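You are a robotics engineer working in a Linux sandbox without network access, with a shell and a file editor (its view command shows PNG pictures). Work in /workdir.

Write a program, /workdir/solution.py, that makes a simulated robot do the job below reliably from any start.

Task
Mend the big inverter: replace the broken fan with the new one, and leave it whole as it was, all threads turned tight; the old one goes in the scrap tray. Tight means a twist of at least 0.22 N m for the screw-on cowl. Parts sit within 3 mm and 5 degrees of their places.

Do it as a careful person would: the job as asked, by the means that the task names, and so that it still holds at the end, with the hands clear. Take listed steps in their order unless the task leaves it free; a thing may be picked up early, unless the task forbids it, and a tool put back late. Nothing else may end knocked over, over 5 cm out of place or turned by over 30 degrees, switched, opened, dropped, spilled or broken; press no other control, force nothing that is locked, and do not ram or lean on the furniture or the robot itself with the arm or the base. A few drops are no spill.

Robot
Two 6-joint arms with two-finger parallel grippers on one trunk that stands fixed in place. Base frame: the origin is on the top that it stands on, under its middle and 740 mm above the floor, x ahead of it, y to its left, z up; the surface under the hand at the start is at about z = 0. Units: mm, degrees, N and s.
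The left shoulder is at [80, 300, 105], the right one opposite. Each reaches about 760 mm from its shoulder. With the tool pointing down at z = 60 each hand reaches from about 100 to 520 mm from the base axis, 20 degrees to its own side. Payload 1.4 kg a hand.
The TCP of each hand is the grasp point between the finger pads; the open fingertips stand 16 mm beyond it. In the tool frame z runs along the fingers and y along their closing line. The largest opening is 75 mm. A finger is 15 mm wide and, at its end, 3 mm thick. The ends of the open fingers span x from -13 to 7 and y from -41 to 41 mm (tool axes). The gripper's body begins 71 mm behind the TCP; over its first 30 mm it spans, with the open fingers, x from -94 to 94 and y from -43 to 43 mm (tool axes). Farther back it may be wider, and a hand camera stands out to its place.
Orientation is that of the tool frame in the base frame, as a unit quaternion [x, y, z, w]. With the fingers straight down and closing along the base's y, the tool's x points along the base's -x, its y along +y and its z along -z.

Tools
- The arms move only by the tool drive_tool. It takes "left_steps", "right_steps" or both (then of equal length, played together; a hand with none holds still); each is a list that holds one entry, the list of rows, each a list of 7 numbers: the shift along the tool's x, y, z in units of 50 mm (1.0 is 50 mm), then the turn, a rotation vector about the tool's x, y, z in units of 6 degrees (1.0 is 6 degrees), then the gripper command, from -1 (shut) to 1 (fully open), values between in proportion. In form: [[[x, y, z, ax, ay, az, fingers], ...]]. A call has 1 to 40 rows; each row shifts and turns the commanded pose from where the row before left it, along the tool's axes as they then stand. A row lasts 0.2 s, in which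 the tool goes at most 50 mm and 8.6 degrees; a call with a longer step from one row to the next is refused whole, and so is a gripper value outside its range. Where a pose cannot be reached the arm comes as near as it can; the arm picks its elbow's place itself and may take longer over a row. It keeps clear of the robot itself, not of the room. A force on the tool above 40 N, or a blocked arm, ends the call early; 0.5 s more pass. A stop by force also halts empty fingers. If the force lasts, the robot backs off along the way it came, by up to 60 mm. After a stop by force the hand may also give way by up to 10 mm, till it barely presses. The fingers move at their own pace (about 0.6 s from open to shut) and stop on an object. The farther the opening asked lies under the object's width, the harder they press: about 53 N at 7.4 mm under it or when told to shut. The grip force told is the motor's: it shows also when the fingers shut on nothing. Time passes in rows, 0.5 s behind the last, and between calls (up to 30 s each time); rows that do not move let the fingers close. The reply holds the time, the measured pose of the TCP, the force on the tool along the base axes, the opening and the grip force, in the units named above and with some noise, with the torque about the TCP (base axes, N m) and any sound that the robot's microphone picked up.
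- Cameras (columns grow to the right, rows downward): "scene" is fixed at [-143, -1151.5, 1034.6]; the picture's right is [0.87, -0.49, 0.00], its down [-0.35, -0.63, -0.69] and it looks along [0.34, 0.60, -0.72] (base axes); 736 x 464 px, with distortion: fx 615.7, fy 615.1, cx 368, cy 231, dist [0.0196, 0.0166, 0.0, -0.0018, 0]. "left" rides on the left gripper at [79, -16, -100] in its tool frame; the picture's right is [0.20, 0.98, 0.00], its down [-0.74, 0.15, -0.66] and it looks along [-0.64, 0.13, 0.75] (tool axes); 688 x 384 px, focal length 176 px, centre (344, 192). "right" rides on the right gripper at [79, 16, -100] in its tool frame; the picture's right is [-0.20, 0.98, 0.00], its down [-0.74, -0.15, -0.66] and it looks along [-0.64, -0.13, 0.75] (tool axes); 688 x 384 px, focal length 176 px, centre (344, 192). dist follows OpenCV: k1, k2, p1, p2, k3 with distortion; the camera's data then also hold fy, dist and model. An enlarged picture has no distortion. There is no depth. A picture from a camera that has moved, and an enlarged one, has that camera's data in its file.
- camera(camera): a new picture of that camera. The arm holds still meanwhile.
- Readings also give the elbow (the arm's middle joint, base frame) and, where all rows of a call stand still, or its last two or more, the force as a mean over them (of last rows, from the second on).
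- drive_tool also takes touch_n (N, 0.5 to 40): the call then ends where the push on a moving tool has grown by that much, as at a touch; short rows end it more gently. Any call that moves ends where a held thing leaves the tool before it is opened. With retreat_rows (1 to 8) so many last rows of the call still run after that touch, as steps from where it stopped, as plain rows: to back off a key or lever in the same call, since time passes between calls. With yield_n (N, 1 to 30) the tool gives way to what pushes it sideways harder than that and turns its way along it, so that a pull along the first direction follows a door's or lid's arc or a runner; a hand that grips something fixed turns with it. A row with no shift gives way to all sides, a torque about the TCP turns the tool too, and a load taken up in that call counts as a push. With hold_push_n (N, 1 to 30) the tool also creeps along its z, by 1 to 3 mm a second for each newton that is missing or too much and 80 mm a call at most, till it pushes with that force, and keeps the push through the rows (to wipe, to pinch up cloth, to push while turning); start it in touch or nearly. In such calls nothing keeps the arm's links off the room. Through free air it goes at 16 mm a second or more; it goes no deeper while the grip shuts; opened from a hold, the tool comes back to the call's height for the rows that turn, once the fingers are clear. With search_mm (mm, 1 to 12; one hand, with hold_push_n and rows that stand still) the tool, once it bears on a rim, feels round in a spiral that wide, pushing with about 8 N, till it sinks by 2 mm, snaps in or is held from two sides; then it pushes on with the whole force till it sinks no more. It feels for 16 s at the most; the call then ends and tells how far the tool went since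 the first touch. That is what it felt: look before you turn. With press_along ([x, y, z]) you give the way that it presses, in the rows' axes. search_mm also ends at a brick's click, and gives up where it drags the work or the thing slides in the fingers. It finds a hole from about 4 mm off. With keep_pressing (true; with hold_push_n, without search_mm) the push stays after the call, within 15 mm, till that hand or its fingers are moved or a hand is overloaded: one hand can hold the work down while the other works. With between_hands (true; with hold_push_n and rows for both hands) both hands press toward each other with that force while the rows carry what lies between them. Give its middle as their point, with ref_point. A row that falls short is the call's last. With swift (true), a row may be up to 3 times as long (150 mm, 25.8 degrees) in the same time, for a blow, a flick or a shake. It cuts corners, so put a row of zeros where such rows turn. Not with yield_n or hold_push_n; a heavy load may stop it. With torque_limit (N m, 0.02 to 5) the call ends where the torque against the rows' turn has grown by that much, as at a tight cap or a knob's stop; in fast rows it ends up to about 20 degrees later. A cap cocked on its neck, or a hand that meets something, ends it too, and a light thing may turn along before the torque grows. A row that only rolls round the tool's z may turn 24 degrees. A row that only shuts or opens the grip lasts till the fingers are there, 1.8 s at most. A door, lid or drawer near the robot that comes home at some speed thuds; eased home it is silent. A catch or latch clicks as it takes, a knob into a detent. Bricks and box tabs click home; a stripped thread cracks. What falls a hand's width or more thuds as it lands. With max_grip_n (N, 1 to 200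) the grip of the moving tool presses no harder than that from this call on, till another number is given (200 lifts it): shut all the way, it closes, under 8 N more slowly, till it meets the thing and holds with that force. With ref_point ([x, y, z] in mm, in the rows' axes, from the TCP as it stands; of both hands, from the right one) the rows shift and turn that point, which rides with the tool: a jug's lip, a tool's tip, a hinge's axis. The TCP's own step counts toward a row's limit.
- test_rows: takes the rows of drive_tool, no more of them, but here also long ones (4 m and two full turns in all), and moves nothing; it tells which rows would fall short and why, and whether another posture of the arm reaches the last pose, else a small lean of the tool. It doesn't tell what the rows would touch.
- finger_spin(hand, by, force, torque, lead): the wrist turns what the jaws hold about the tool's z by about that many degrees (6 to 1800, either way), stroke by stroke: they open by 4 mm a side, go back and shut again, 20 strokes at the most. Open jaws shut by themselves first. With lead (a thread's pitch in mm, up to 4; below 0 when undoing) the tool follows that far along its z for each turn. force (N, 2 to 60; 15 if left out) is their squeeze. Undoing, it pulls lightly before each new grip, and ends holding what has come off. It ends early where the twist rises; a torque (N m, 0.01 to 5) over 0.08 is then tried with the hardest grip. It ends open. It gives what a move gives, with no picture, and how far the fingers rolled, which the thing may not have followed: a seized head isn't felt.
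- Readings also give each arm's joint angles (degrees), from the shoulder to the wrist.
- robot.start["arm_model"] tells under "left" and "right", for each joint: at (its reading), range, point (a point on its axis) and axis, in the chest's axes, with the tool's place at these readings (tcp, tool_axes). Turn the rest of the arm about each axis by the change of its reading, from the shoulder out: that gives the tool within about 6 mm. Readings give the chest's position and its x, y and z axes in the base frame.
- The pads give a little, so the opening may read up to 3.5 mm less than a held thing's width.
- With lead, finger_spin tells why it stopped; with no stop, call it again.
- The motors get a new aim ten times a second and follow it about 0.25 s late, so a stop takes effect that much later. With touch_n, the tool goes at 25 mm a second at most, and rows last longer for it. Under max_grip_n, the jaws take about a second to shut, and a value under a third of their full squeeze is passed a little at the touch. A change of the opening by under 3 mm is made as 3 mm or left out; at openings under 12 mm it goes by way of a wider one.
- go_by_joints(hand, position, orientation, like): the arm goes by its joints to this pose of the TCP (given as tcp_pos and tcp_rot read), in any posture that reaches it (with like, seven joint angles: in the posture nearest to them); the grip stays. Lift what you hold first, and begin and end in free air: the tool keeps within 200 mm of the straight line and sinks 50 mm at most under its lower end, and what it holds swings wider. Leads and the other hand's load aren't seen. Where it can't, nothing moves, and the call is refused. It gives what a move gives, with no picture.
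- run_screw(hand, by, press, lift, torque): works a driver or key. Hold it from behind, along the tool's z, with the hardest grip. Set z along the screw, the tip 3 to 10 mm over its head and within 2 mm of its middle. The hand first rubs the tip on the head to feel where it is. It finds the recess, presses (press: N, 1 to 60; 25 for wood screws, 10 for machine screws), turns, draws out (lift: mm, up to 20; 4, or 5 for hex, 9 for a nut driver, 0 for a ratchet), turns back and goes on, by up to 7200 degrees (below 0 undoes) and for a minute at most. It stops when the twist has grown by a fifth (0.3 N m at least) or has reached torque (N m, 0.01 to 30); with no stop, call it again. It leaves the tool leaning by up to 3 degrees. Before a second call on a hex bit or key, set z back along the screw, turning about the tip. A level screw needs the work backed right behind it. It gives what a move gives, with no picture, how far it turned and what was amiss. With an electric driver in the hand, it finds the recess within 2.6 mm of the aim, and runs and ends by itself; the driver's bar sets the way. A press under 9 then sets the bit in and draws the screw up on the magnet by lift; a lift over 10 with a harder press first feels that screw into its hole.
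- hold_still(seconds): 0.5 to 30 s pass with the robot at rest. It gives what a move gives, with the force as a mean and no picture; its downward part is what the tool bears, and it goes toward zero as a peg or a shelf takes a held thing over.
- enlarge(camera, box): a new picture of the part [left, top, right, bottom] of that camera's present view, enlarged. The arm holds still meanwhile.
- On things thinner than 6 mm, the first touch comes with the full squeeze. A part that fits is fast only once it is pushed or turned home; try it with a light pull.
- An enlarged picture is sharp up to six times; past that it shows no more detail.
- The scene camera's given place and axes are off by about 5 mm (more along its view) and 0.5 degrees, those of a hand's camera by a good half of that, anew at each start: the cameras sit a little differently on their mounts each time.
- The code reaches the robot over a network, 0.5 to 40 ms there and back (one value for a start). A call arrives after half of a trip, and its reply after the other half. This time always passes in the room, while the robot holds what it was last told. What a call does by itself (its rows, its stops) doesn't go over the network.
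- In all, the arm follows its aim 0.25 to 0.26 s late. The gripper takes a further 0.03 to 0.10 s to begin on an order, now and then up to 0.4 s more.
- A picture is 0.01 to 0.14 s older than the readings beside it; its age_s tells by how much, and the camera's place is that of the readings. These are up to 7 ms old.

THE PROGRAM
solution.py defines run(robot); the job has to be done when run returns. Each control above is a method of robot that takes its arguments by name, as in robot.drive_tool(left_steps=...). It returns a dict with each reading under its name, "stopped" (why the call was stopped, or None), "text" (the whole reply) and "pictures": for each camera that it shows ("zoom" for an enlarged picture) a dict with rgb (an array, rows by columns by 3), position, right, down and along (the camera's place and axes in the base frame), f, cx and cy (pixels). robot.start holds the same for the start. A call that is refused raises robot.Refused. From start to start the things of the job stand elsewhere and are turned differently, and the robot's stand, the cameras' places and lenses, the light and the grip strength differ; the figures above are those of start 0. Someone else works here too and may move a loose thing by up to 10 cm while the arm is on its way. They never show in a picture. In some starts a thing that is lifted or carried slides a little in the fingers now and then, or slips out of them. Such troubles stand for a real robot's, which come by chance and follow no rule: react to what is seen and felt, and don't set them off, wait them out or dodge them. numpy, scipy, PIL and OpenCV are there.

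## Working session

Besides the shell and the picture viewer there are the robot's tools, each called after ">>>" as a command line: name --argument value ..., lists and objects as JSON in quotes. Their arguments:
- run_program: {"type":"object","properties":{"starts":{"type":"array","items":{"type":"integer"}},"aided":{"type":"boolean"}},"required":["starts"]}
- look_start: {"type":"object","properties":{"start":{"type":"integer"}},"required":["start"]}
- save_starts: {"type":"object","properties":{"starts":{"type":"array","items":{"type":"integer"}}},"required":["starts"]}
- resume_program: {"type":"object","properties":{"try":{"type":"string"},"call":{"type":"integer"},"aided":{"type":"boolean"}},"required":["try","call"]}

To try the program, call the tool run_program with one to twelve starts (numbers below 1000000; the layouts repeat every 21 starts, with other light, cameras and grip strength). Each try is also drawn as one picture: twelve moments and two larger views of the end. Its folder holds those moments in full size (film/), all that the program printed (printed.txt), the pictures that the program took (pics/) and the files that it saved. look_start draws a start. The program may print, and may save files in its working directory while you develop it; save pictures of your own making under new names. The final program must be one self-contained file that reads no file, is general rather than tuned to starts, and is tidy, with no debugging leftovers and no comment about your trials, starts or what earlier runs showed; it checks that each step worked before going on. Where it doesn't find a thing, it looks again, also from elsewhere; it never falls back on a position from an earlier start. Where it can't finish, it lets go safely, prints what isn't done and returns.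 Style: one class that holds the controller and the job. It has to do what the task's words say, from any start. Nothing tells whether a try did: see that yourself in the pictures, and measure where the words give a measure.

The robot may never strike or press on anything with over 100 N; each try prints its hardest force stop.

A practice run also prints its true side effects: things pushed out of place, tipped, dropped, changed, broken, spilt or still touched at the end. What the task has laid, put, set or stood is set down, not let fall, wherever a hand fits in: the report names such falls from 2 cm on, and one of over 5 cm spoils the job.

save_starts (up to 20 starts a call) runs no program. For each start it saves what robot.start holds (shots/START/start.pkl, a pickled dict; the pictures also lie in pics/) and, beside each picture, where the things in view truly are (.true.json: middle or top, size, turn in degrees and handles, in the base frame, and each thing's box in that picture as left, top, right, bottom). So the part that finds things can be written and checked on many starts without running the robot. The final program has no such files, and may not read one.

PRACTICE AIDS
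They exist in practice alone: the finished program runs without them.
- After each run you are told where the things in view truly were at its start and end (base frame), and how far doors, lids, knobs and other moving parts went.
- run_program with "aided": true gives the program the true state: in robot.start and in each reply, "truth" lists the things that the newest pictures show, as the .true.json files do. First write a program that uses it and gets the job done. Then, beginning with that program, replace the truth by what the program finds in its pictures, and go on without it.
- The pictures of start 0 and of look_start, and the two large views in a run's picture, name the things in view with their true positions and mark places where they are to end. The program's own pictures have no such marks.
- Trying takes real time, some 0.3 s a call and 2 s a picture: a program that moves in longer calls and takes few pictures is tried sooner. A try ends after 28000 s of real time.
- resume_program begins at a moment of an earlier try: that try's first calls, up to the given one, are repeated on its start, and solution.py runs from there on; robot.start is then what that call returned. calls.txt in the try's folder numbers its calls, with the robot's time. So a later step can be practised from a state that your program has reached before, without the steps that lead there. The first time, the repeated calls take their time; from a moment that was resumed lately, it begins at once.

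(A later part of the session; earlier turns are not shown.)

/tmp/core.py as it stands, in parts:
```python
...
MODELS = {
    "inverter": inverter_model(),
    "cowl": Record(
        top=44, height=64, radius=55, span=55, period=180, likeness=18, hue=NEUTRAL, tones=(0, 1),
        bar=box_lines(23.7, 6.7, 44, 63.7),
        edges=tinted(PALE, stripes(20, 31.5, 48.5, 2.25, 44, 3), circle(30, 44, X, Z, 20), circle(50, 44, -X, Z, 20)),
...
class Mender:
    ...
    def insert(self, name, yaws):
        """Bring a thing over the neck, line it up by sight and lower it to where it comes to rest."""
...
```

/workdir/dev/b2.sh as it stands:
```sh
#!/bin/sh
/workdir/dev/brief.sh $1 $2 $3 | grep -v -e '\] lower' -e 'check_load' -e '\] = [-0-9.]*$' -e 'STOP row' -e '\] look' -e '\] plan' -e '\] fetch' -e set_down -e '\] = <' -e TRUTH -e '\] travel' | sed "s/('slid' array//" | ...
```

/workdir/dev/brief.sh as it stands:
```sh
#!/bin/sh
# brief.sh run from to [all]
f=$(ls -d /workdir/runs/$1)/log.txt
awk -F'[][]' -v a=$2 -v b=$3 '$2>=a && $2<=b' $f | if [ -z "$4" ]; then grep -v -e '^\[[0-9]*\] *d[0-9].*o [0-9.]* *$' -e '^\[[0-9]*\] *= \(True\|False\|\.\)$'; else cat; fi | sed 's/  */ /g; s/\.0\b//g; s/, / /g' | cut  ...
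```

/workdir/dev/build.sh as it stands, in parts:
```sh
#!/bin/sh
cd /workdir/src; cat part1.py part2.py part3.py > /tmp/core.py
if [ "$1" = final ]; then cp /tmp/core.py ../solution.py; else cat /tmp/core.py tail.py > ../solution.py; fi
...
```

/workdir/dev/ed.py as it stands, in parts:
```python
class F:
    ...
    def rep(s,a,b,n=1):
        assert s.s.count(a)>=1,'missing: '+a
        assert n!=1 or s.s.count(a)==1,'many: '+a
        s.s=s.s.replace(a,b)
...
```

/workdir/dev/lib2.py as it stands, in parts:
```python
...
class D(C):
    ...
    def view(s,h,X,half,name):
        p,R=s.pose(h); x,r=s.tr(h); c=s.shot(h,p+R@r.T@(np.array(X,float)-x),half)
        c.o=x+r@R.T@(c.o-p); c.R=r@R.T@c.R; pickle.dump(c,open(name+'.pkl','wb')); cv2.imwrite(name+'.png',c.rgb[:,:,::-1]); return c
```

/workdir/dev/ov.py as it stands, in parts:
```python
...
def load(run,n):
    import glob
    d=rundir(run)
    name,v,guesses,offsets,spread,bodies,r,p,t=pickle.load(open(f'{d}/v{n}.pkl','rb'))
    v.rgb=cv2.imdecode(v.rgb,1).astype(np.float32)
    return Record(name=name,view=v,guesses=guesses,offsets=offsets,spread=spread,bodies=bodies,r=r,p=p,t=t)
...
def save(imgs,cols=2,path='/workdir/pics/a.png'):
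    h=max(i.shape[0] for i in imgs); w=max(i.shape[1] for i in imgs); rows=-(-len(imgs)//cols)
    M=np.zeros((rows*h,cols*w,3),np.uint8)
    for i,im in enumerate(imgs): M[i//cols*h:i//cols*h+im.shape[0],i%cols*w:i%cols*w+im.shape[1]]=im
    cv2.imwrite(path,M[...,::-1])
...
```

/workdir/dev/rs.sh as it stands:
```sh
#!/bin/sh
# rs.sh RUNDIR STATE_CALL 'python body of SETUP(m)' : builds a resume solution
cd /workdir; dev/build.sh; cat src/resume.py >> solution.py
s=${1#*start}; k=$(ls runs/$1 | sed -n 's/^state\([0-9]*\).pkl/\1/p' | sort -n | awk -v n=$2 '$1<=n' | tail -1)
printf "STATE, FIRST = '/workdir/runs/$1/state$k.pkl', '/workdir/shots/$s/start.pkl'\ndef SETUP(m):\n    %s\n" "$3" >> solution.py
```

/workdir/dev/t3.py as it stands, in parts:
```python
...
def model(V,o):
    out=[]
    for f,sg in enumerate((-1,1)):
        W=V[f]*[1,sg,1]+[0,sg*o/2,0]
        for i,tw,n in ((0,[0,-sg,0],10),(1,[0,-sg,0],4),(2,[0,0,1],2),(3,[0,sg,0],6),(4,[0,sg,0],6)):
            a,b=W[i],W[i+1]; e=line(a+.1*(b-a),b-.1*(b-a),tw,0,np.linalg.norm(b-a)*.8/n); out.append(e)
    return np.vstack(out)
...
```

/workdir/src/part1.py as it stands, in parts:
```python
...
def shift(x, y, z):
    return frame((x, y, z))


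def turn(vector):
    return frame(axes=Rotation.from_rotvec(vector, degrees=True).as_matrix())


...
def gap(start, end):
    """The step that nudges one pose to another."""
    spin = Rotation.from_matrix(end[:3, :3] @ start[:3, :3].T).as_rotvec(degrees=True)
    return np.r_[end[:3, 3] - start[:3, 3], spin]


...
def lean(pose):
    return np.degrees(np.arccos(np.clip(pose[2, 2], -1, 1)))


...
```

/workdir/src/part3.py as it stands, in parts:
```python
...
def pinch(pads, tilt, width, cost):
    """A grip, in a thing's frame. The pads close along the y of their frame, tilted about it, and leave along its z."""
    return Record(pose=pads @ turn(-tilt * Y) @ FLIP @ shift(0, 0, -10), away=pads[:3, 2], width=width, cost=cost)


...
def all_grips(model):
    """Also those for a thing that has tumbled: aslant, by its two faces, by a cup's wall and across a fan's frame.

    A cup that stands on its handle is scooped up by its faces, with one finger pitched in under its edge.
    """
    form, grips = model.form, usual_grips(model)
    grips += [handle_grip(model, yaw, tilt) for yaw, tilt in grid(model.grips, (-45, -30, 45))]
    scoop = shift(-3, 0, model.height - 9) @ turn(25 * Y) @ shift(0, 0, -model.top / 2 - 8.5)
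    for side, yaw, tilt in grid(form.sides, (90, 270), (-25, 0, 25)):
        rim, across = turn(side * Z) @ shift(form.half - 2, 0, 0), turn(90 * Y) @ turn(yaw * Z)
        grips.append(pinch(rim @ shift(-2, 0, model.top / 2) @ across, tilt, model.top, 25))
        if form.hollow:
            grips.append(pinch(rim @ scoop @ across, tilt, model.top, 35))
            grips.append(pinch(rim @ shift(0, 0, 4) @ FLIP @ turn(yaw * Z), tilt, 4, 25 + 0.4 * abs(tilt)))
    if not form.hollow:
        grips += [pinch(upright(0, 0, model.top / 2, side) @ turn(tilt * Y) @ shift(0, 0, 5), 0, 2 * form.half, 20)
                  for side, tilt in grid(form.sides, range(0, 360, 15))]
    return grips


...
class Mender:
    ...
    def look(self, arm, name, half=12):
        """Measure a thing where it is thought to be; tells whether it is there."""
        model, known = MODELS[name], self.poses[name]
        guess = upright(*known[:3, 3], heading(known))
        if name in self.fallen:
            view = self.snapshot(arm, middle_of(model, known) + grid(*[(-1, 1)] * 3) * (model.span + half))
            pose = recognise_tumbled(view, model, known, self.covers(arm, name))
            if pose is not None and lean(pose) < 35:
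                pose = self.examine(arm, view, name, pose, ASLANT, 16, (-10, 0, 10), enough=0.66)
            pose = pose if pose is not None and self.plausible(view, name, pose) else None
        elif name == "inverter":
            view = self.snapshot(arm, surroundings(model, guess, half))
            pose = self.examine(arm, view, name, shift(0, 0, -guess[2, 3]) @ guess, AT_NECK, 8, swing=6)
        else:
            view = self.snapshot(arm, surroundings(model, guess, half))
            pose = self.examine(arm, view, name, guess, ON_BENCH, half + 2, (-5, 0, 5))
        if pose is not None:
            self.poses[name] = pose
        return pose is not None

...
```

```bash
cd /workdir; dev/b2.sh 042_start101 0 400 160 | head -90
```

```text
[0] search cowl
[1] study cowl [172. 42. 0.]
[1] approach right <172 42 155 y71.8 l12>
[5] t1 cowl OK [174.7 47.9 35.1] lean 179 axis [-0. 0. -1.] truth ([172 42 32] 180)
[5] approach right <174.7 47.7 155 y121.7 l12>
[9] t2 cowl OK [174.3 45.6 33.2] lean 178 axis [-0. 0. -1.] truth ([172 42 32] 180)
[9] STEP remove_cowl real 327s
[9] = (right grip(w4 c25 phi180) <230 62.5 64 y-120 l0>)
[10] approach right <196.5 92.7 72.5 y-24.4 l1.7> [ 0.2 -0.9 32. ]
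[16] t3 cowl OK [174.3 46.7 34.5] lean 179 axis [-0. 0. -1.] truth ([172 42 32] 180)
[22] clasp right cowl grip(w4 c25 phi180)
[26] v4 cowl FAIL <188.5 45.5 122.9 y123.9 l19.2> 0.00 0 ([-10.2 0.  -17.7 -0.  -20.  -0. ])) truth ([180 48] 36 99 177)
[26] approach right <177 62.6 68.8 y90 l0.2> [ 0. 0. 72.]
[31] v5 cowl FAIL <231 72.6 156.4 y-121.2 l24.7> 0.00 0 ([-10.2 0.  -17.7 -0.  -20.  -0. ])) truth ([227 70] 66 -146 175)
[31] put right <230 62.5 64 y-120 l0>
[52] t6 cowl OK [230. 67.9 35.9] lean 180 axis [ 0. 0. -1.] truth ([225 66 32] 180)
[52] = (right grip(w44 c35 phi115) <222.1 48.8 39.6 y60 l46>)
[53] approach right <212.2 25.3 44.6 y157.3 l65.2> [-11.3 -26.8 13.4]
[62] t7 cowl OK [230.1 71.1 34.1] lean 179 axis [-0. 0. -1.] truth ([225 66 32] 180)
[62] search cowl (0 88)
[63] study cowl [230.2 71.1 0. ]
[63] approach right <230.2 71.1 155 y65.3 l12>
[70] t8 cowl OK [230.3 70.7 33.7] lean 179 axis [ 0. 0. -1.] truth ([225 66 32] 180)
[70] approach right <230.3 70.5 155 y115.3 l12>
[74] t9 cowl OK [228.6 68.3 34.9] lean 179 axis [ 0. 0. -1.] truth ([225 66 32] 180)
[74] = (right grip(w44 c35 phi113) <223.7 51.6 31.5 y175.3 l35>)
[75] approach right <198.5 34 42.7 y156.5 l68.4> [-21.1 -20.1 13.1]
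[83] t10 cowl OK [229.3 71.6 35.2] lean 178 axis [-0. 0. -1.] truth ([225 66 32] 180)
[90] clasp right cowl grip(w44 c35 phi113)
[92] PRINT Setback: the fingers missed the cowl.
[92] = (right grip(w44 c35 phi113) <223.7 51.6 31.5 y175.3 l35>)
[93] approach right <198.5 34 42.7 y156.5 l68.4> [-21.1 -20.1 13.1]
[100] t11 cowl OK [221. 71.7 36.8] lean 178 axis [-0. 0. -1.] truth ([218 65 32] 180)
[100] search cowl (0 88)
[101] study cowl [221.1 71.3 0. ]
[101] approach right <221.1 71.3 155 y66.5 l12>
[106] t12 cowl OK [221.6 66.3 34.8] lean 180 axis [-0. -0. -1.] truth ([218 65 32] 180)
[106] approach right <221.6 66.3 155 y116.2 l12>
[111] t13 cowl OK [222.5 68. 35.2] lean 180 axis [ 0. 0. -1.] truth ([218 65 32] 180)
[111] = (right grip(w44 c35 phi115) <223.7 51.6 31.5 y-120 l35>)
[112] approach right <206.4 24.6 43.7 y-20.4 l65.4> [-10.1 -27.3 13.3]
[117] t14 cowl OK [224.5 71.5 34.9] lean 179 axis [-0. 0. -1.] truth ([218 65 32] 180)
[124] clasp right cowl grip(w44 c35 phi115)
[126] PRINT Setback: the fingers missed the cowl.
[126] = (right grip(w44 c35 phi115) <223.7 51.6 31.5 y-120 l35>)
[127] approach right <202.1 31 43.3 y-29.1 l65.5> [-14. -25.6 13.2]
[134] t15 cowl OK [202.4 89.5 35.8] lean 155 axis [ 0.1 -0.4 -0.9] truth ([196 84 32] 155)
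[134] search cowl (0 88)
[135] study cowl [201. 93.5 0. ]
[135] approach right <201 93.5 155 y70.3 l12>
[142] t16 cowl OK [200.8 88. 36.1] lean 155 axis [ 0.1 -0.4 -0.9] truth ([196 84 32] 155)
[142] approach right <199.4 91.9 155 y121.2 l12>
[147] t17 cowl OK [199. 86. 36.] lean 154 axis [ 0.2 -0.4 -0.9] truth ([196 84 32] 155)
[147] = (right grip(w44 c25 phi90) <173.7 1.6 31.5 y60 l35>)
[148] approach right <170.1 39.7 63.2 y-2.3 l66.8> [-16.5 -25.9 9. ]
[153] t18 cowl OK [203.5 90.2 35.4] lean 156 axis [ 0.2 -0.4 -0.9] truth ([196 84 32] 155)
[163] clasp right cowl grip(w44 c25 phi90)
[167] v19 cowl FAIL <215.9 67.5 121.2 y-113.3 l26.7> 0.00 0 ([-26.8 -0.  -27.9 -0.  -20.  -0. ])) truth ([195 78] 16 -160 153)
[167] approach right <180 -39.2 81 y154.4 l55.2> [ 0. 0. 72.]
[174] v20 cowl FAIL <142.7 -7.4 122.3 y83.4 l34.4> 0.00 0 ([-26.8 -0.  -27.9 -0.  -20.  -0. ])) truth ([180 17] 64 -47 35)
[174] put right <173.7 1.6 31.5 y60 l35>
[194] v21 cowl OK <186.2 36.5 -0.8 y133 l0.4> 0.88 115 truth ([181 36] 0 -46 0)
[194] STEP <lambda> real 871s
[194] STEP <lambda> real 871s
```

```bash
cd /workdir; dev/brief.sh 042_start101 82 92 all | cut -c1-150; dev/brief.sh 042_start101 117 126 all | cut -c1-150; python3 - <<'E'
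import sys; sys.path.insert(0,'/workdir/dev')
from ov import *
ims=[]
for n in (10,14,11,19):
    s=load('42.101',n); mod=MODELS['cowl']
    ims.append(cv2.resize(s.view.rgb.astype(np.uint8),(688,384)))
save(ims)
E
```

```text
[82] d1 <176.3 13.7 54.6 y157 l68> e [-0.6 -0.6 -1.4 -0.4 0.1 0.4] F [-0.1 -1.6 -3] Tz 0.02 o 61.1 
[82] = True
[82] look right cowl 22
[83] t10 cowl OK [229.3 71.6 35.2] lean 178 axis [-0. 0. -1.] truth ([225 66 32] 180)
[83] = True
[84] d1 <177.8 14.5 49.2 y156.5 l66.9> e [-0.3 -3. -4.8 -1.5 0.2 -0.1] F [-0.5 -3.7 1.8] Tz -0.01 o 61.1 
[85] d1 <179.7 16.5 52.7 y156.5 l68.6> e [-0.6 0.3 -1.5 0.2 0.1 0.1] F [0.1 -1.3 2.3] Tz -0.03 o 61.1 
[85] lower right <198.5 34 42.7 y156.5 l68.4>
[86] d2 <184.7 21.2 52.4 y156 l68.7> e [ 0.7 1.1 0.6 0.3 0.2 -0.6] F [-1.6 -2.7 2.4] Tz -0.04 o 61.1 
[87] d2 <188.8 24 48.4 y156.1 l68.2> e [ 1.3 0.4 -0.9 -0.1 0.4 -0.3] F [-1.2 -2.5 2.2] Tz -0.08 o 61.1 
[88] d2 <190.5 27 46.3 y156.4 l68.2> e [-0.8 -0.2 -0.8 -0.1 0.4 -0.1] F [-2.2 -3.6 2.4] Tz -0.06 o 61.1 
[89] d2 <194.4 31.4 44.3 y156.5 l68.5> e [-0.5 0.9 -0.7 0.1 0.1 0. ] F [-1.1 -2 1.3] Tz -0.07 o 61.1 
[90] d2 <198.4 34.2 42.8 y156.5 l68.5> e [-0.1 0.2 0.1 0.1 0. 0. ] F [-1.4 -2.9 2.7] Tz -0.05 o 61.1 
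[90] = 0.02
[90] clasp right cowl grip(w44 c35 phi113)
[91] d1 <197.9 35.2 43.2 y156.9 l68.6> e [-0.6 1.2 0.5 0.2 0.2 0.4] F [-0.3 1 0.3] Tz -0.04 o 38 
[92] d1 <198.3 36.6 46.3 y157.1 l69.5> e [-0.9 3. 3.6 1. -0.1 0.5] F [0 0.1 -5.1] Tz -0.04 o 68 
[92] PRINT Setback: the fingers missed the cowl.
[92] TRUTH [('big inverter' [362 -145] 0 -111 0) ('dust filter' [346 -187] 85 -111 0) ('new fan' [376 176] 0 48 0) ('screw-on cowl' [225 67] 0 -146 18
[92] fetch cowl .
[92] plan cowl .
[92] = (right grip(w44 c35 phi113) <223.7 51.6 31.5 y175.3 l35>)
[117] t14 cowl OK [224.5 71.5 34.9] lean 179 axis [-0. 0. -1.] truth ([218 65 32] 180)
[117] = True
[118] d2 <188.5 11 57 y-29.2 l66.1> e [-1.3 2.3 1.9 0.4 -0.5 -0.1] F [2.4 1.9 -2.6] Tz 0.08 o 61.1 
[119] d1 <192 9.3 56.8 y-29.9 l66> e [ 3.7 0. 1.8 0.4 -0.3 -1.1] F [0.5 2 -0.8] Tz -0.04 o 61.1 
[119] lower right <202.1 31 43.3 y-29.1 l65.5>
[120] d2 <193.2 10.2 49.3 y-30 l64.7> e [ 0.1 -3.2 -3. -0.7 0.5 -0.7] F [-3.3 -2.1 2.2] Tz -0.03 o 61.1 
[121] d2 <195.7 17.3 48.9 y-29.3 l65.1> e [-0. -0.4 -1.2 -0.2 0.6 -0.1] F [-1.7 -3.3 2.6] Tz -0.03 o 61.1 
[122] d2 <196.3 22.1 48.7 y-28.9 l65.6> e [-1.6 0.2 0.8 0.1 0.2 0.2] F [-0.7 -3.3 2.2] Tz 0.01 o 61.1 
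[123] d2 <200 27.4 45.9 y-29 l65.5> e [0.5 0.7 0.4 0.2 0.5 0. ] F [-2.4 -2.4 2.5] Tz -0.04 o 61.1 
[124] d2 <201 31.3 43.5 y-28.8 l65.5> e [-1.3 0.3 0.2 0.1 0.4 0.3] F [-1.7 -2.9 2.9] Tz 0.04 o 61.1 
[124] = 0.36
[124] clasp right cowl grip(w44 c35 phi115)
[125] d1 <201.8 31.8 43.2 y-29 l65.5> e [-0.5 0.7 -0.3 -0.1 -0.1 0.2] F [0 -2 0.4] Tz 0.02 o 37.6 
[126] d1 <202.2 32.4 44.5 y-29 l66.1> e [ 0. 1.3 1. 0.4 -0.4 0.3] F [-0.4 -0.7 3.1] Tz 0.04 o 68.6 
[126] PRINT Setback: the fingers missed the cowl.
[126] TRUTH [('big inverter' [362 -145] 0 -111 0) ('dust filter' [346 -187] 85 -111 0) ('new fan' [376 176] 0 48 0) ('screw-on cowl' [220 67] 0 -154 1
[126] fetch cowl .
[126] plan cowl .
[126] = (right grip(w44 c35 phi115) <223.7 51.6 31.5 y-120 l35>)
```

View /workdir/pics/a.png

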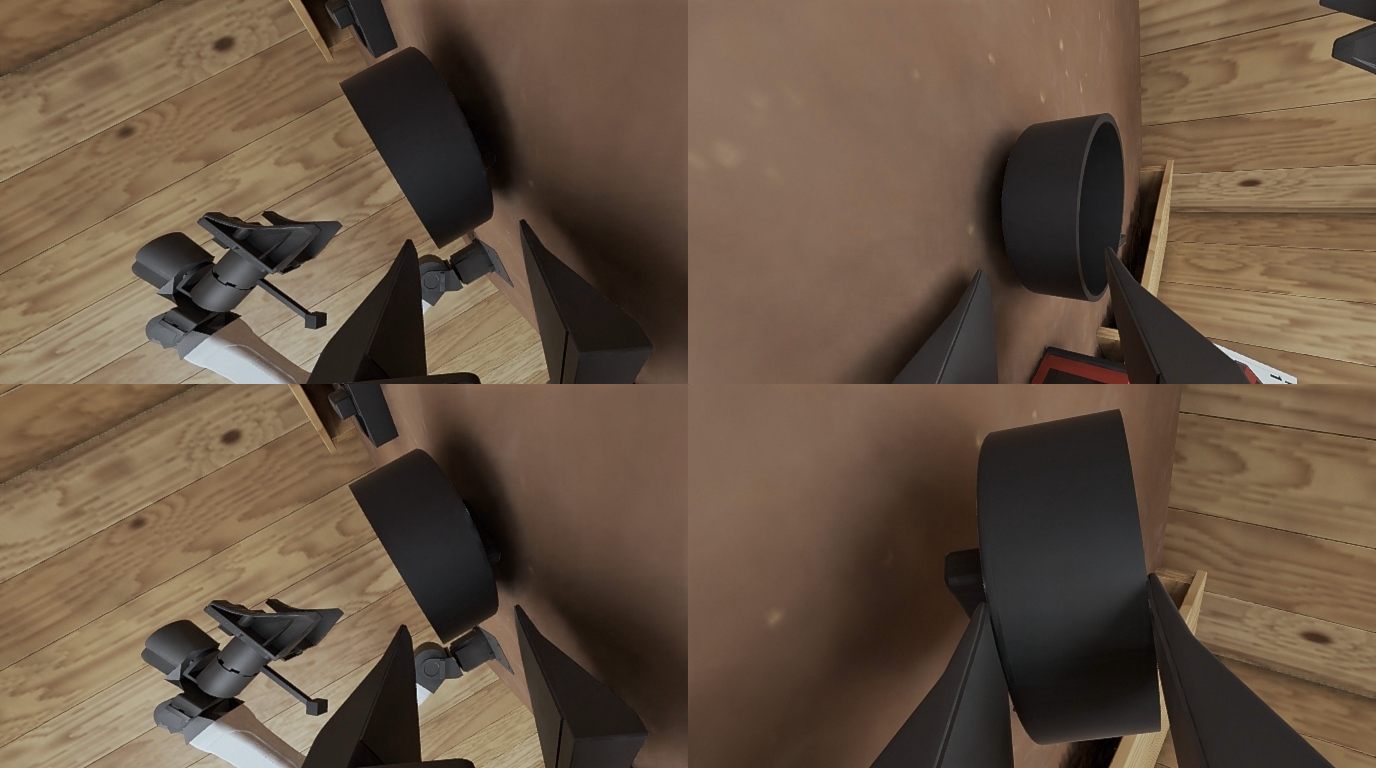

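```bash
cd /workdir; cat > /tmp/e.py <<'E'
import sys; sys.path.insert(0,'/workdir/dev')
from ed import F
with F('part3.py') as f:
    f.rep("    scoop = shift(-3, 0, model.height - 9) @ turn(25 * Y) @ shift(0, 0, -model.top / 2 - 8.5)\n",
          "    slant = 0.88 * model.top\n    scoop = shift(-3, 0, model.height - 9) @ turn(25 * Y) @ shift(0, 0, -slant / 2 - 8.5)\n")
    f.rep("pinch(rim @ scoop @ across, tilt, model.top, 35)","pinch(rim @ scoop @ across, tilt, slant, 35)")
    f.rep('''            pose = pose if pose is not None and self.plausible''','''            elif pose is not None and lean(pose) > 120 and model.form.hollow:
                pose = pose @ turn(gap(pose, known)[3:] @ pose[:3, 2] * Z)
            pose = pose if pose is not None and self.plausible''')
E
python3 /tmp/e.py; grep -n "def gap" -A6 src/part1.py; dev/rs.sh 037_start101 225 "m.fallen={'cowl'}; m.poses['cowl']=frame([172,42,0]); m.search('cowl'); m.attempt(m.remove_cowl); m.withdraw()"
```

```text
44:def gap(start, end):
45-    """The step that nudges one pose to another."""
46-    spin = Rotation.from_matrix(end[:3, :3] @ start[:3, :3].T).as_rotvec(degrees=True)
47-    return np.r_[end[:3, 3] - start[:3, 3], spin]
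48-
49-
50-def placed(pose, points):
```

>>> resume_program --try "037_start101" --call 225 --aided true

```text
start 101: the program ran to its end; ended at 848 s after 447 calls; force stops 0; side effects: none; picture: runs/043_start101/film.png
truly, at the start (base frame, mm): big inverter middle [362.0, -145.0, 49.0], turned -111.0 degrees; new fan middle [376.0, 176.0, 21.0], turned 48.0 degrees; screw-on cowl middle [346.0, -187.0, 118.0], turned -111.0 degrees; mend scrap top [333.0, -451.0, 4.0], turned -124.0 degrees; scrap tray middle [333.0, -451.0, 15.0], turned -124.0 degrees; leaflet middle [654.0, -52.0, 203.0], turned -93.0 degrees
truly, at the end (base frame, mm): big inverter middle [362.0, -145.0, 49.0], turned -111.0 degrees; dust filter middle [346.0, -187.0, 102.0], turned -111.0 degrees; new fan middle [376.0, 176.0, 21.0], turned 48.0 degrees; screw-on cowl middle [165.0, 72.0, 32.0], turned -121.0 degrees; mend scrap top [333.0, -451.0, 4.0], turned -124.0 degrees; scrap tray middle [333.0, -451.0, 15.0], turned -124.0 degrees
Setback: the fingers were stopped short of the cowl.
```

```bash
cd /workdir; dev/b2.sh 043_start101 0 400 160 | head -50
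```

```text
[0] search cowl
[1] study cowl [172. 42. 0.]
[1] approach right <172 42 155 y71.8 l12>
[5] t1 cowl OK [175.2 48.2 34. ] lean 179 axis [ 0. 0. -1.] truth ([172 42 32] 180)
[5] approach right <175.1 48 155 y121.7 l12>
[9] t2 cowl OK [175.4 43.7 34.8] lean 180 axis [-0. -0. -1.] truth ([172 42 32] 180)
[9] STEP remove_cowl real 43s
[9] = (right grip(w4 c25 phi180) <230 62.5 64 y-120 l0>)
[10] approach right <200.2 90.7 72.7 y-27.8 l0.1> [ 0. 0. 32.]
[16] t3 cowl OK [175.5 46.2 35. ] lean 180 axis [-0. 0. -1.] truth ([172 42 32] 180)
[22] clasp right cowl grip(w4 c25 phi180)
[26] v4 cowl FAIL <187.8 46.2 122.5 y91 l19.7> 0.00 0 ([-10.2 0.  -17.4 -0.  -20.  0. ])) truth ([178 48] 36 98 178)
[26] approach right <183.7 36.7 68.5 y120 l0.2> [ 0. 0. 72.]
[31] v5 cowl FAIL <224.5 68.8 153.4 y-122.3 l22> 0.00 0 ([-10.2 0.  -17.4 -0.  -20.  0. ])) truth ([223 62] 62 -116 179)
[31] put right <230 62.5 64 y-120 l0>
[49] t6 cowl OK [230.8 63.2 35.9] lean 180 axis [ 0. 0. -1.] truth ([226 63 32] 180)
[49] = (right grip(w38.72 c35 phi115) <223.7 51.6 31.5 y60 l35>)
[50] approach right <207.1 22.2 42.2 y-30 l65.2> [-14.6 -25.1 13.4]
[65] t7 cowl OK [234.6 66.5 33.3] lean 180 axis [-0. 0. -1.] truth ([226 63 32] 180)
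[71] clasp right cowl grip(w38.72 c35 phi115)
[75] v8 cowl FAIL <244.2 42.8 122.5 y-138 l8.2> 0.00 0 ([-19.7 -0.  -19.4 -0.  -20.  0. ])) truth ([227 64] 41 -118 174)
[75] approach right <211.3 30.3 79.7 y149.9 l80> [ 0. 0. 72.]
[80] v9 cowl FAIL <196.6 44 105.5 y81.9 l34.9> 0.00 0 ([-19.7 -0.  -19.4 -0.  -20.  0. ])) truth ([229 59] 60 -123 41)
[80] put right <223.7 51.6 31.5 y60 l35>
[101] v10 cowl FAIL <250.2 44.2 0.8 y64.8 l0.1> 0.05 7 truth ([208 17] -8 -118 47)
[101] search cowl
[102] check_place right cowl [204. 60. 0.] <230 62.5 0 y60 l0>
[103] v11 cowl FAIL <188.4 35.1 0.1 y64 l0.1> 0.09 7 truth ([208 17] -8 -118 47)
[103] check_place right cowl [352. 84. 0.] <230 62.5 0 y60 l0>
[104] v12 cowl FAIL <369.3 112 -0.8 y71.1 l0.5> 0.23 21 truth ([208 17] -8 -118 47)
[104] check_place right cowl [252. 228. 0.] <230 62.5 0 y60 l0>
[105] v13 cowl FAIL <265.6 211.1 0.1 y63.7 l0.5> 0.07 10 truth ([208 17] -8 -118 47)
[106] check_place None cowl [216. 16. 0.] <230 62.5 0 y60 l0>
[107] v14 cowl FAIL <220.3 7.6 -0.2 y77.6 l0.3> 0.24 32 truth ([208 17] -8 -118 47)
[107] check_place None cowl [376. 216. 0.] <230 62.5 0 y60 l0>
[108] v15 cowl FAIL <357.4 208.2 -0.3 y69.8 l0> 0.22 17 truth ([208 17] -8 -118 47)
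[108] check_place None cowl [ 480. -752. 0.] <230 62.5 0 y60 l0>
[109] v16 cowl FAIL <464.8 -748.9 1.4 y71.6 l0.3> 0.07 10 truth ([208 17] -8 -118 47)
[109] approach right <103.9 -135.7 205 y75 l12>
[114] check_place right cowl [264. 88. 0.] <230 62.5 0 y60 l0>
[115] v17 cowl FAIL <273.4 98.3 -0.9 y66.7 l0.2> 0.11 9 truth ([265 97] -20 38 155)
[115] check_place right cowl [288. -72. 0.] <230 62.5 0 y60 l0>
[116] v18 cowl FAIL <296.9 -91.1 -1.3 y69.8 l0.1> 0.13 11 truth ([265 97] -20 38 155)
[116] check_place right cowl [ 264. -136. 0.] <230 62.5 0 y60 l0>
[117] v19 cowl FAIL <284 -156.9 0.5 y67.5 l0.1> 0.12 8 truth ([265 97] -20 38 155)
[118] check_place None cowl [276. 100. 0.] <230 62.5 0 y60 l0>
[119] v20 cowl FAIL <283.5 124.7 -1.2 y78.7 l0.1> 0.15 15 truth ([265 97] -20 38 155)
[119] check_place None cowl [376. 224. 0.] <230 62.5 0 y60 l0>
[120] v21 cowl FAIL <378.4 227.4 1 y63.8 l0.1> 0.22 20 truth ([265 97] -20 38 155)
[120] check_place None cowl [ 68. -216. 0.] <230 62.5 0 y60 l0>
```

```bash
cd /workdir; dev/brief.sh 043_start101 78 112 all | grep ' d[0-9]' | cut -c1-150;  dev/b2.sh 043_start101 120 460 160 | grep -e '= (right' -e PRINT -e ' put ' -e ' t[0-9]* cowl' -e "cowl OK"; ls runs/043_start101/pics | grep png | sed -n 8,14p
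```

```text
[78] d30 <213.1 30.8 148.1 y150.6 l78.9> e [ 0.3 0.6 -3.6 -0.5 1.4 0.8] F [0.2 -0.4 1.7] Tz 0.06 o 36.3 
[79] d1 <210.6 29.7 150.4 y150 l79.8> e [-1.4 -0.5 -1.3 -0.4 -0.3 0.2] F [0.9 1.4 1.8] Tz 0.1 o 36.3 
[81] d2 <210.9 29.8 144.1 y149.9 l79.9> e [ 0.5 -0.9 -0.6 -0.4 -0.5 -0.1] F [0.5 -1.4 1.8] Tz -0.01 o 36.3 
[82] d2 <212 31.7 141.5 y149.7 l80.3> e [ 0.1 1.8 2.4 0. -0.6 -0.1] F [0.3 -0.2 3] Tz 0.06 o 36.3 
[83] d2 <212 30.6 134.3 y149.6 l79.9> e [ 0.6 0.3 0.8 -0.3 -0.5 -0.3] F [0.8 0.2 2.5] Tz 0.03 o 36.3 
[84] d2 <211.8 29.3 128 y149.6 l79.9> e [ 0.1 -0.6 0.2 -0.3 -0.3 -0.2] F [-0.5 -0.9 3] Tz 0 o 36.3 
[85] d2 <211.4 30.5 120.8 y149.7 l80> e [-0.3 0.6 -1.3 -0.2 -0.3 -0.1] F [-0.2 -0.7 2.9] Tz -0.02 o 36.3 
[86] d2 <210.9 29.6 116.4 y149.7 l80.3> e [ 0.1 -0.8 0. 0.3 0. -0.3] F [0.3 0.7 1.4] Tz -0.02 o 34 
[87] d2 <210.1 30.3 111.3 y150.1 l80.3> e [ 0.1 -0.6 0.6 0.5 0.2 -0.1] F [-0.8 -0.3 2.8] Tz -0.03 o 34 
[88] d2 <210.6 30.2 105 y150 l79.7> e [-0.7 -0.2 0. -0.2 0.2 0.1] F [-0.5 0.5 2.8] Tz -0.04 o 34 
[89] d2 <211 32 99.4 y150 l79.8> e [-1. 1.8 0. -0.1 0.3 0.1] F [-0.5 -0.7 2.8] Tz 0.04 o 34 
[90] d2 <210.8 31 94.3 y150 l80.2> e [0.3 0.5 0.7 0.3 0.1 0. ] F [-0.6 -0.3 2.8] Tz 0.01 o 34 
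[91] d2 <212.5 30.1 93 y149.7 l81.4> e [ 1.3 0.1 4.9 1.5 -0. -0.2] F [-1.6 0 3.9] Tz -0.06 o 34 
[92] d3 <212.6 32.4 91.7 y149.8 l82.4> e [-0. 3.1 9.4 2.2 -0.9 0.1] F [0.3 -3.1 2.7] Tz 0.03 o 34 
[93] d3 <213.2 33 91.5 y149.7 l83.2> e [ 2.8 3. 14.9 3.1 -1.1 -0.4] F [0.2 1.6 -5.4] Tz -0.02 o 34 STOP row 3 the force on the tool changed by as muc 
[94] d5 <213.2 31.9 89.2 y149.6 l84.4> e [ 2.9 2.1 18.3 4.2 -1.6 -0.4] F [-1.3 -2.4 3.1] Tz -0.02 o 34 
[95] d5 <213.8 32.5 90.2 y149.5 l84.7> e [ 1.7 3.6 25. 4.5 -1.7 -0.3] F [0.5 1.8 -4.6] Tz 0.03 o 34 STOP row 2 the force on the tool changed by as muc
[96] d8 <214 33.3 89 y149.6 l85.4> e [ 2.6 4.3 29.5 4.5 -3.2 -0.1] F [-1.2 3.6 6.3] Tz -0.04 o 34 STOP row 6 the force on the tool changed by as muc 
[97] d8 <214.1 33.4 89.3 y149.6 l85.4> e [ 2.8 4.3 29.8 4.5 -3.2 -0.2] F [-0.4 -0.3 3.7] Tz -0.01 o 34 STOP row 4 the force on the tool changed by as 
[98] d1 <214.1 33.3 89.3 y149.6 l85.5> e [ 0. 0. -0. 0.1 -0. 0. ] F [0.1 -0.2 3.7] Tz -0.03 o 34 
[99] d1 <214.1 33.4 89.5 y149.6 l85.5> e [ 0. 0.1 0.2 0.1 -0. 0. ] F [-0.8 -0.2 -0.8] Tz -0.01 o 50.2 
[100] d8 <191 -4.8 95.5 y150.4 l75.2> e [-0.4 0.6 2.5 0.4 -0.5 0.4] F [0.8 2.4 -3.5] Tz 0.06 o 50.2 
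[111] d8 <190.8 -3.5 206.3 y150.5 l76.3> e [-0.2 1.7 1.2 1.3 -0. 0.3] F [1 0.4 -3.6] Tz 0.03 o 49.8 
[112] d21 <107.2 -133.5 205.7 y76.7 l17.8> e [ 3.3 2.2 0.5 0.5 -1. 0.8] F [-1.3 -0.8 -2.9] Tz 0.01 o 49.8 
[206] t65 cowl FAIL truth ([265 97 32] 155)
[211] t66 cowl OK [270. 98.3 36.2] lean 153 axis [ 0.3 -0.4 -0.9] truth ([265 97 32] 155)
[215] t67 cowl OK [270.9 99.3 35.3] lean 155 axis [ 0.3 -0.3 -0.9] truth ([265 97 32] 155)
[215] = (right grip(w38.72 c35 phi115) <223.7 51.6 31.1 y95.2 l35>)
[232] t68 cowl OK [271.9 101.8 33.7] lean 156 axis [ 0.2 -0.3 -0.9] truth ([265 97 32] 155)
[241] PRINT Setback: the fingers were stopped short of the cowl.
[241] = (right grip(w38.72 c35 phi113) <223.7 51.6 31.1 y95.2 l35>)
[256] t69 cowl OK [270.6 103.2 35.4] lean 157 axis [ 0.3 -0.3 -0.9] truth ([265 97 32] 155)
[271] put right <223.7 51.6 31.1 y95.2 l35>
[395] t127 cowl OK [247.8 88.7 35. ] lean 155 axis [-0.3 0.3 -0.9] truth ([242 85 32] 155)
[399] t128 cowl OK [245.2 87. 34.6] lean 155 axis [-0.3 0.3 -0.9] truth ([242 85 32] 155)
[399] = (right grip(w44 c25 phi90) <180 -0.1 31.5 y-25.3 l35>)
[405] t129 cowl OK [245.7 88. 33.1] lean 154 axis [-0.3 0.3 -0.9] truth ([242 85 32] 155)
[423] put right <180 49.9 31.1 y-0 l35>
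[443] v132 cowl OK <172.8 73.8 0.3 y58.1 l0.4> 0.86 115 truth ([165 72] 0 -121 0)
315_zoom.png
332_zoom.png
343_zoom.png
348_zoom.png
370_zoom.png
371_right.png
372_zoom.png
```

```bash
cd /workdir && wc -l src/*.py && ls
```

```text
    48 src/drops.py
    27 src/inject.py
    22 src/inject2.py
   501 src/part1.py
    55 src/part2.py
  1169 src/part3.py
    11 src/resume.py
    74 src/tail.py
  1907 total
dev
pics
runs
shots
solution.py
src
src_v1
src_v2
src_v3
src_v4
src_v5
start0
```

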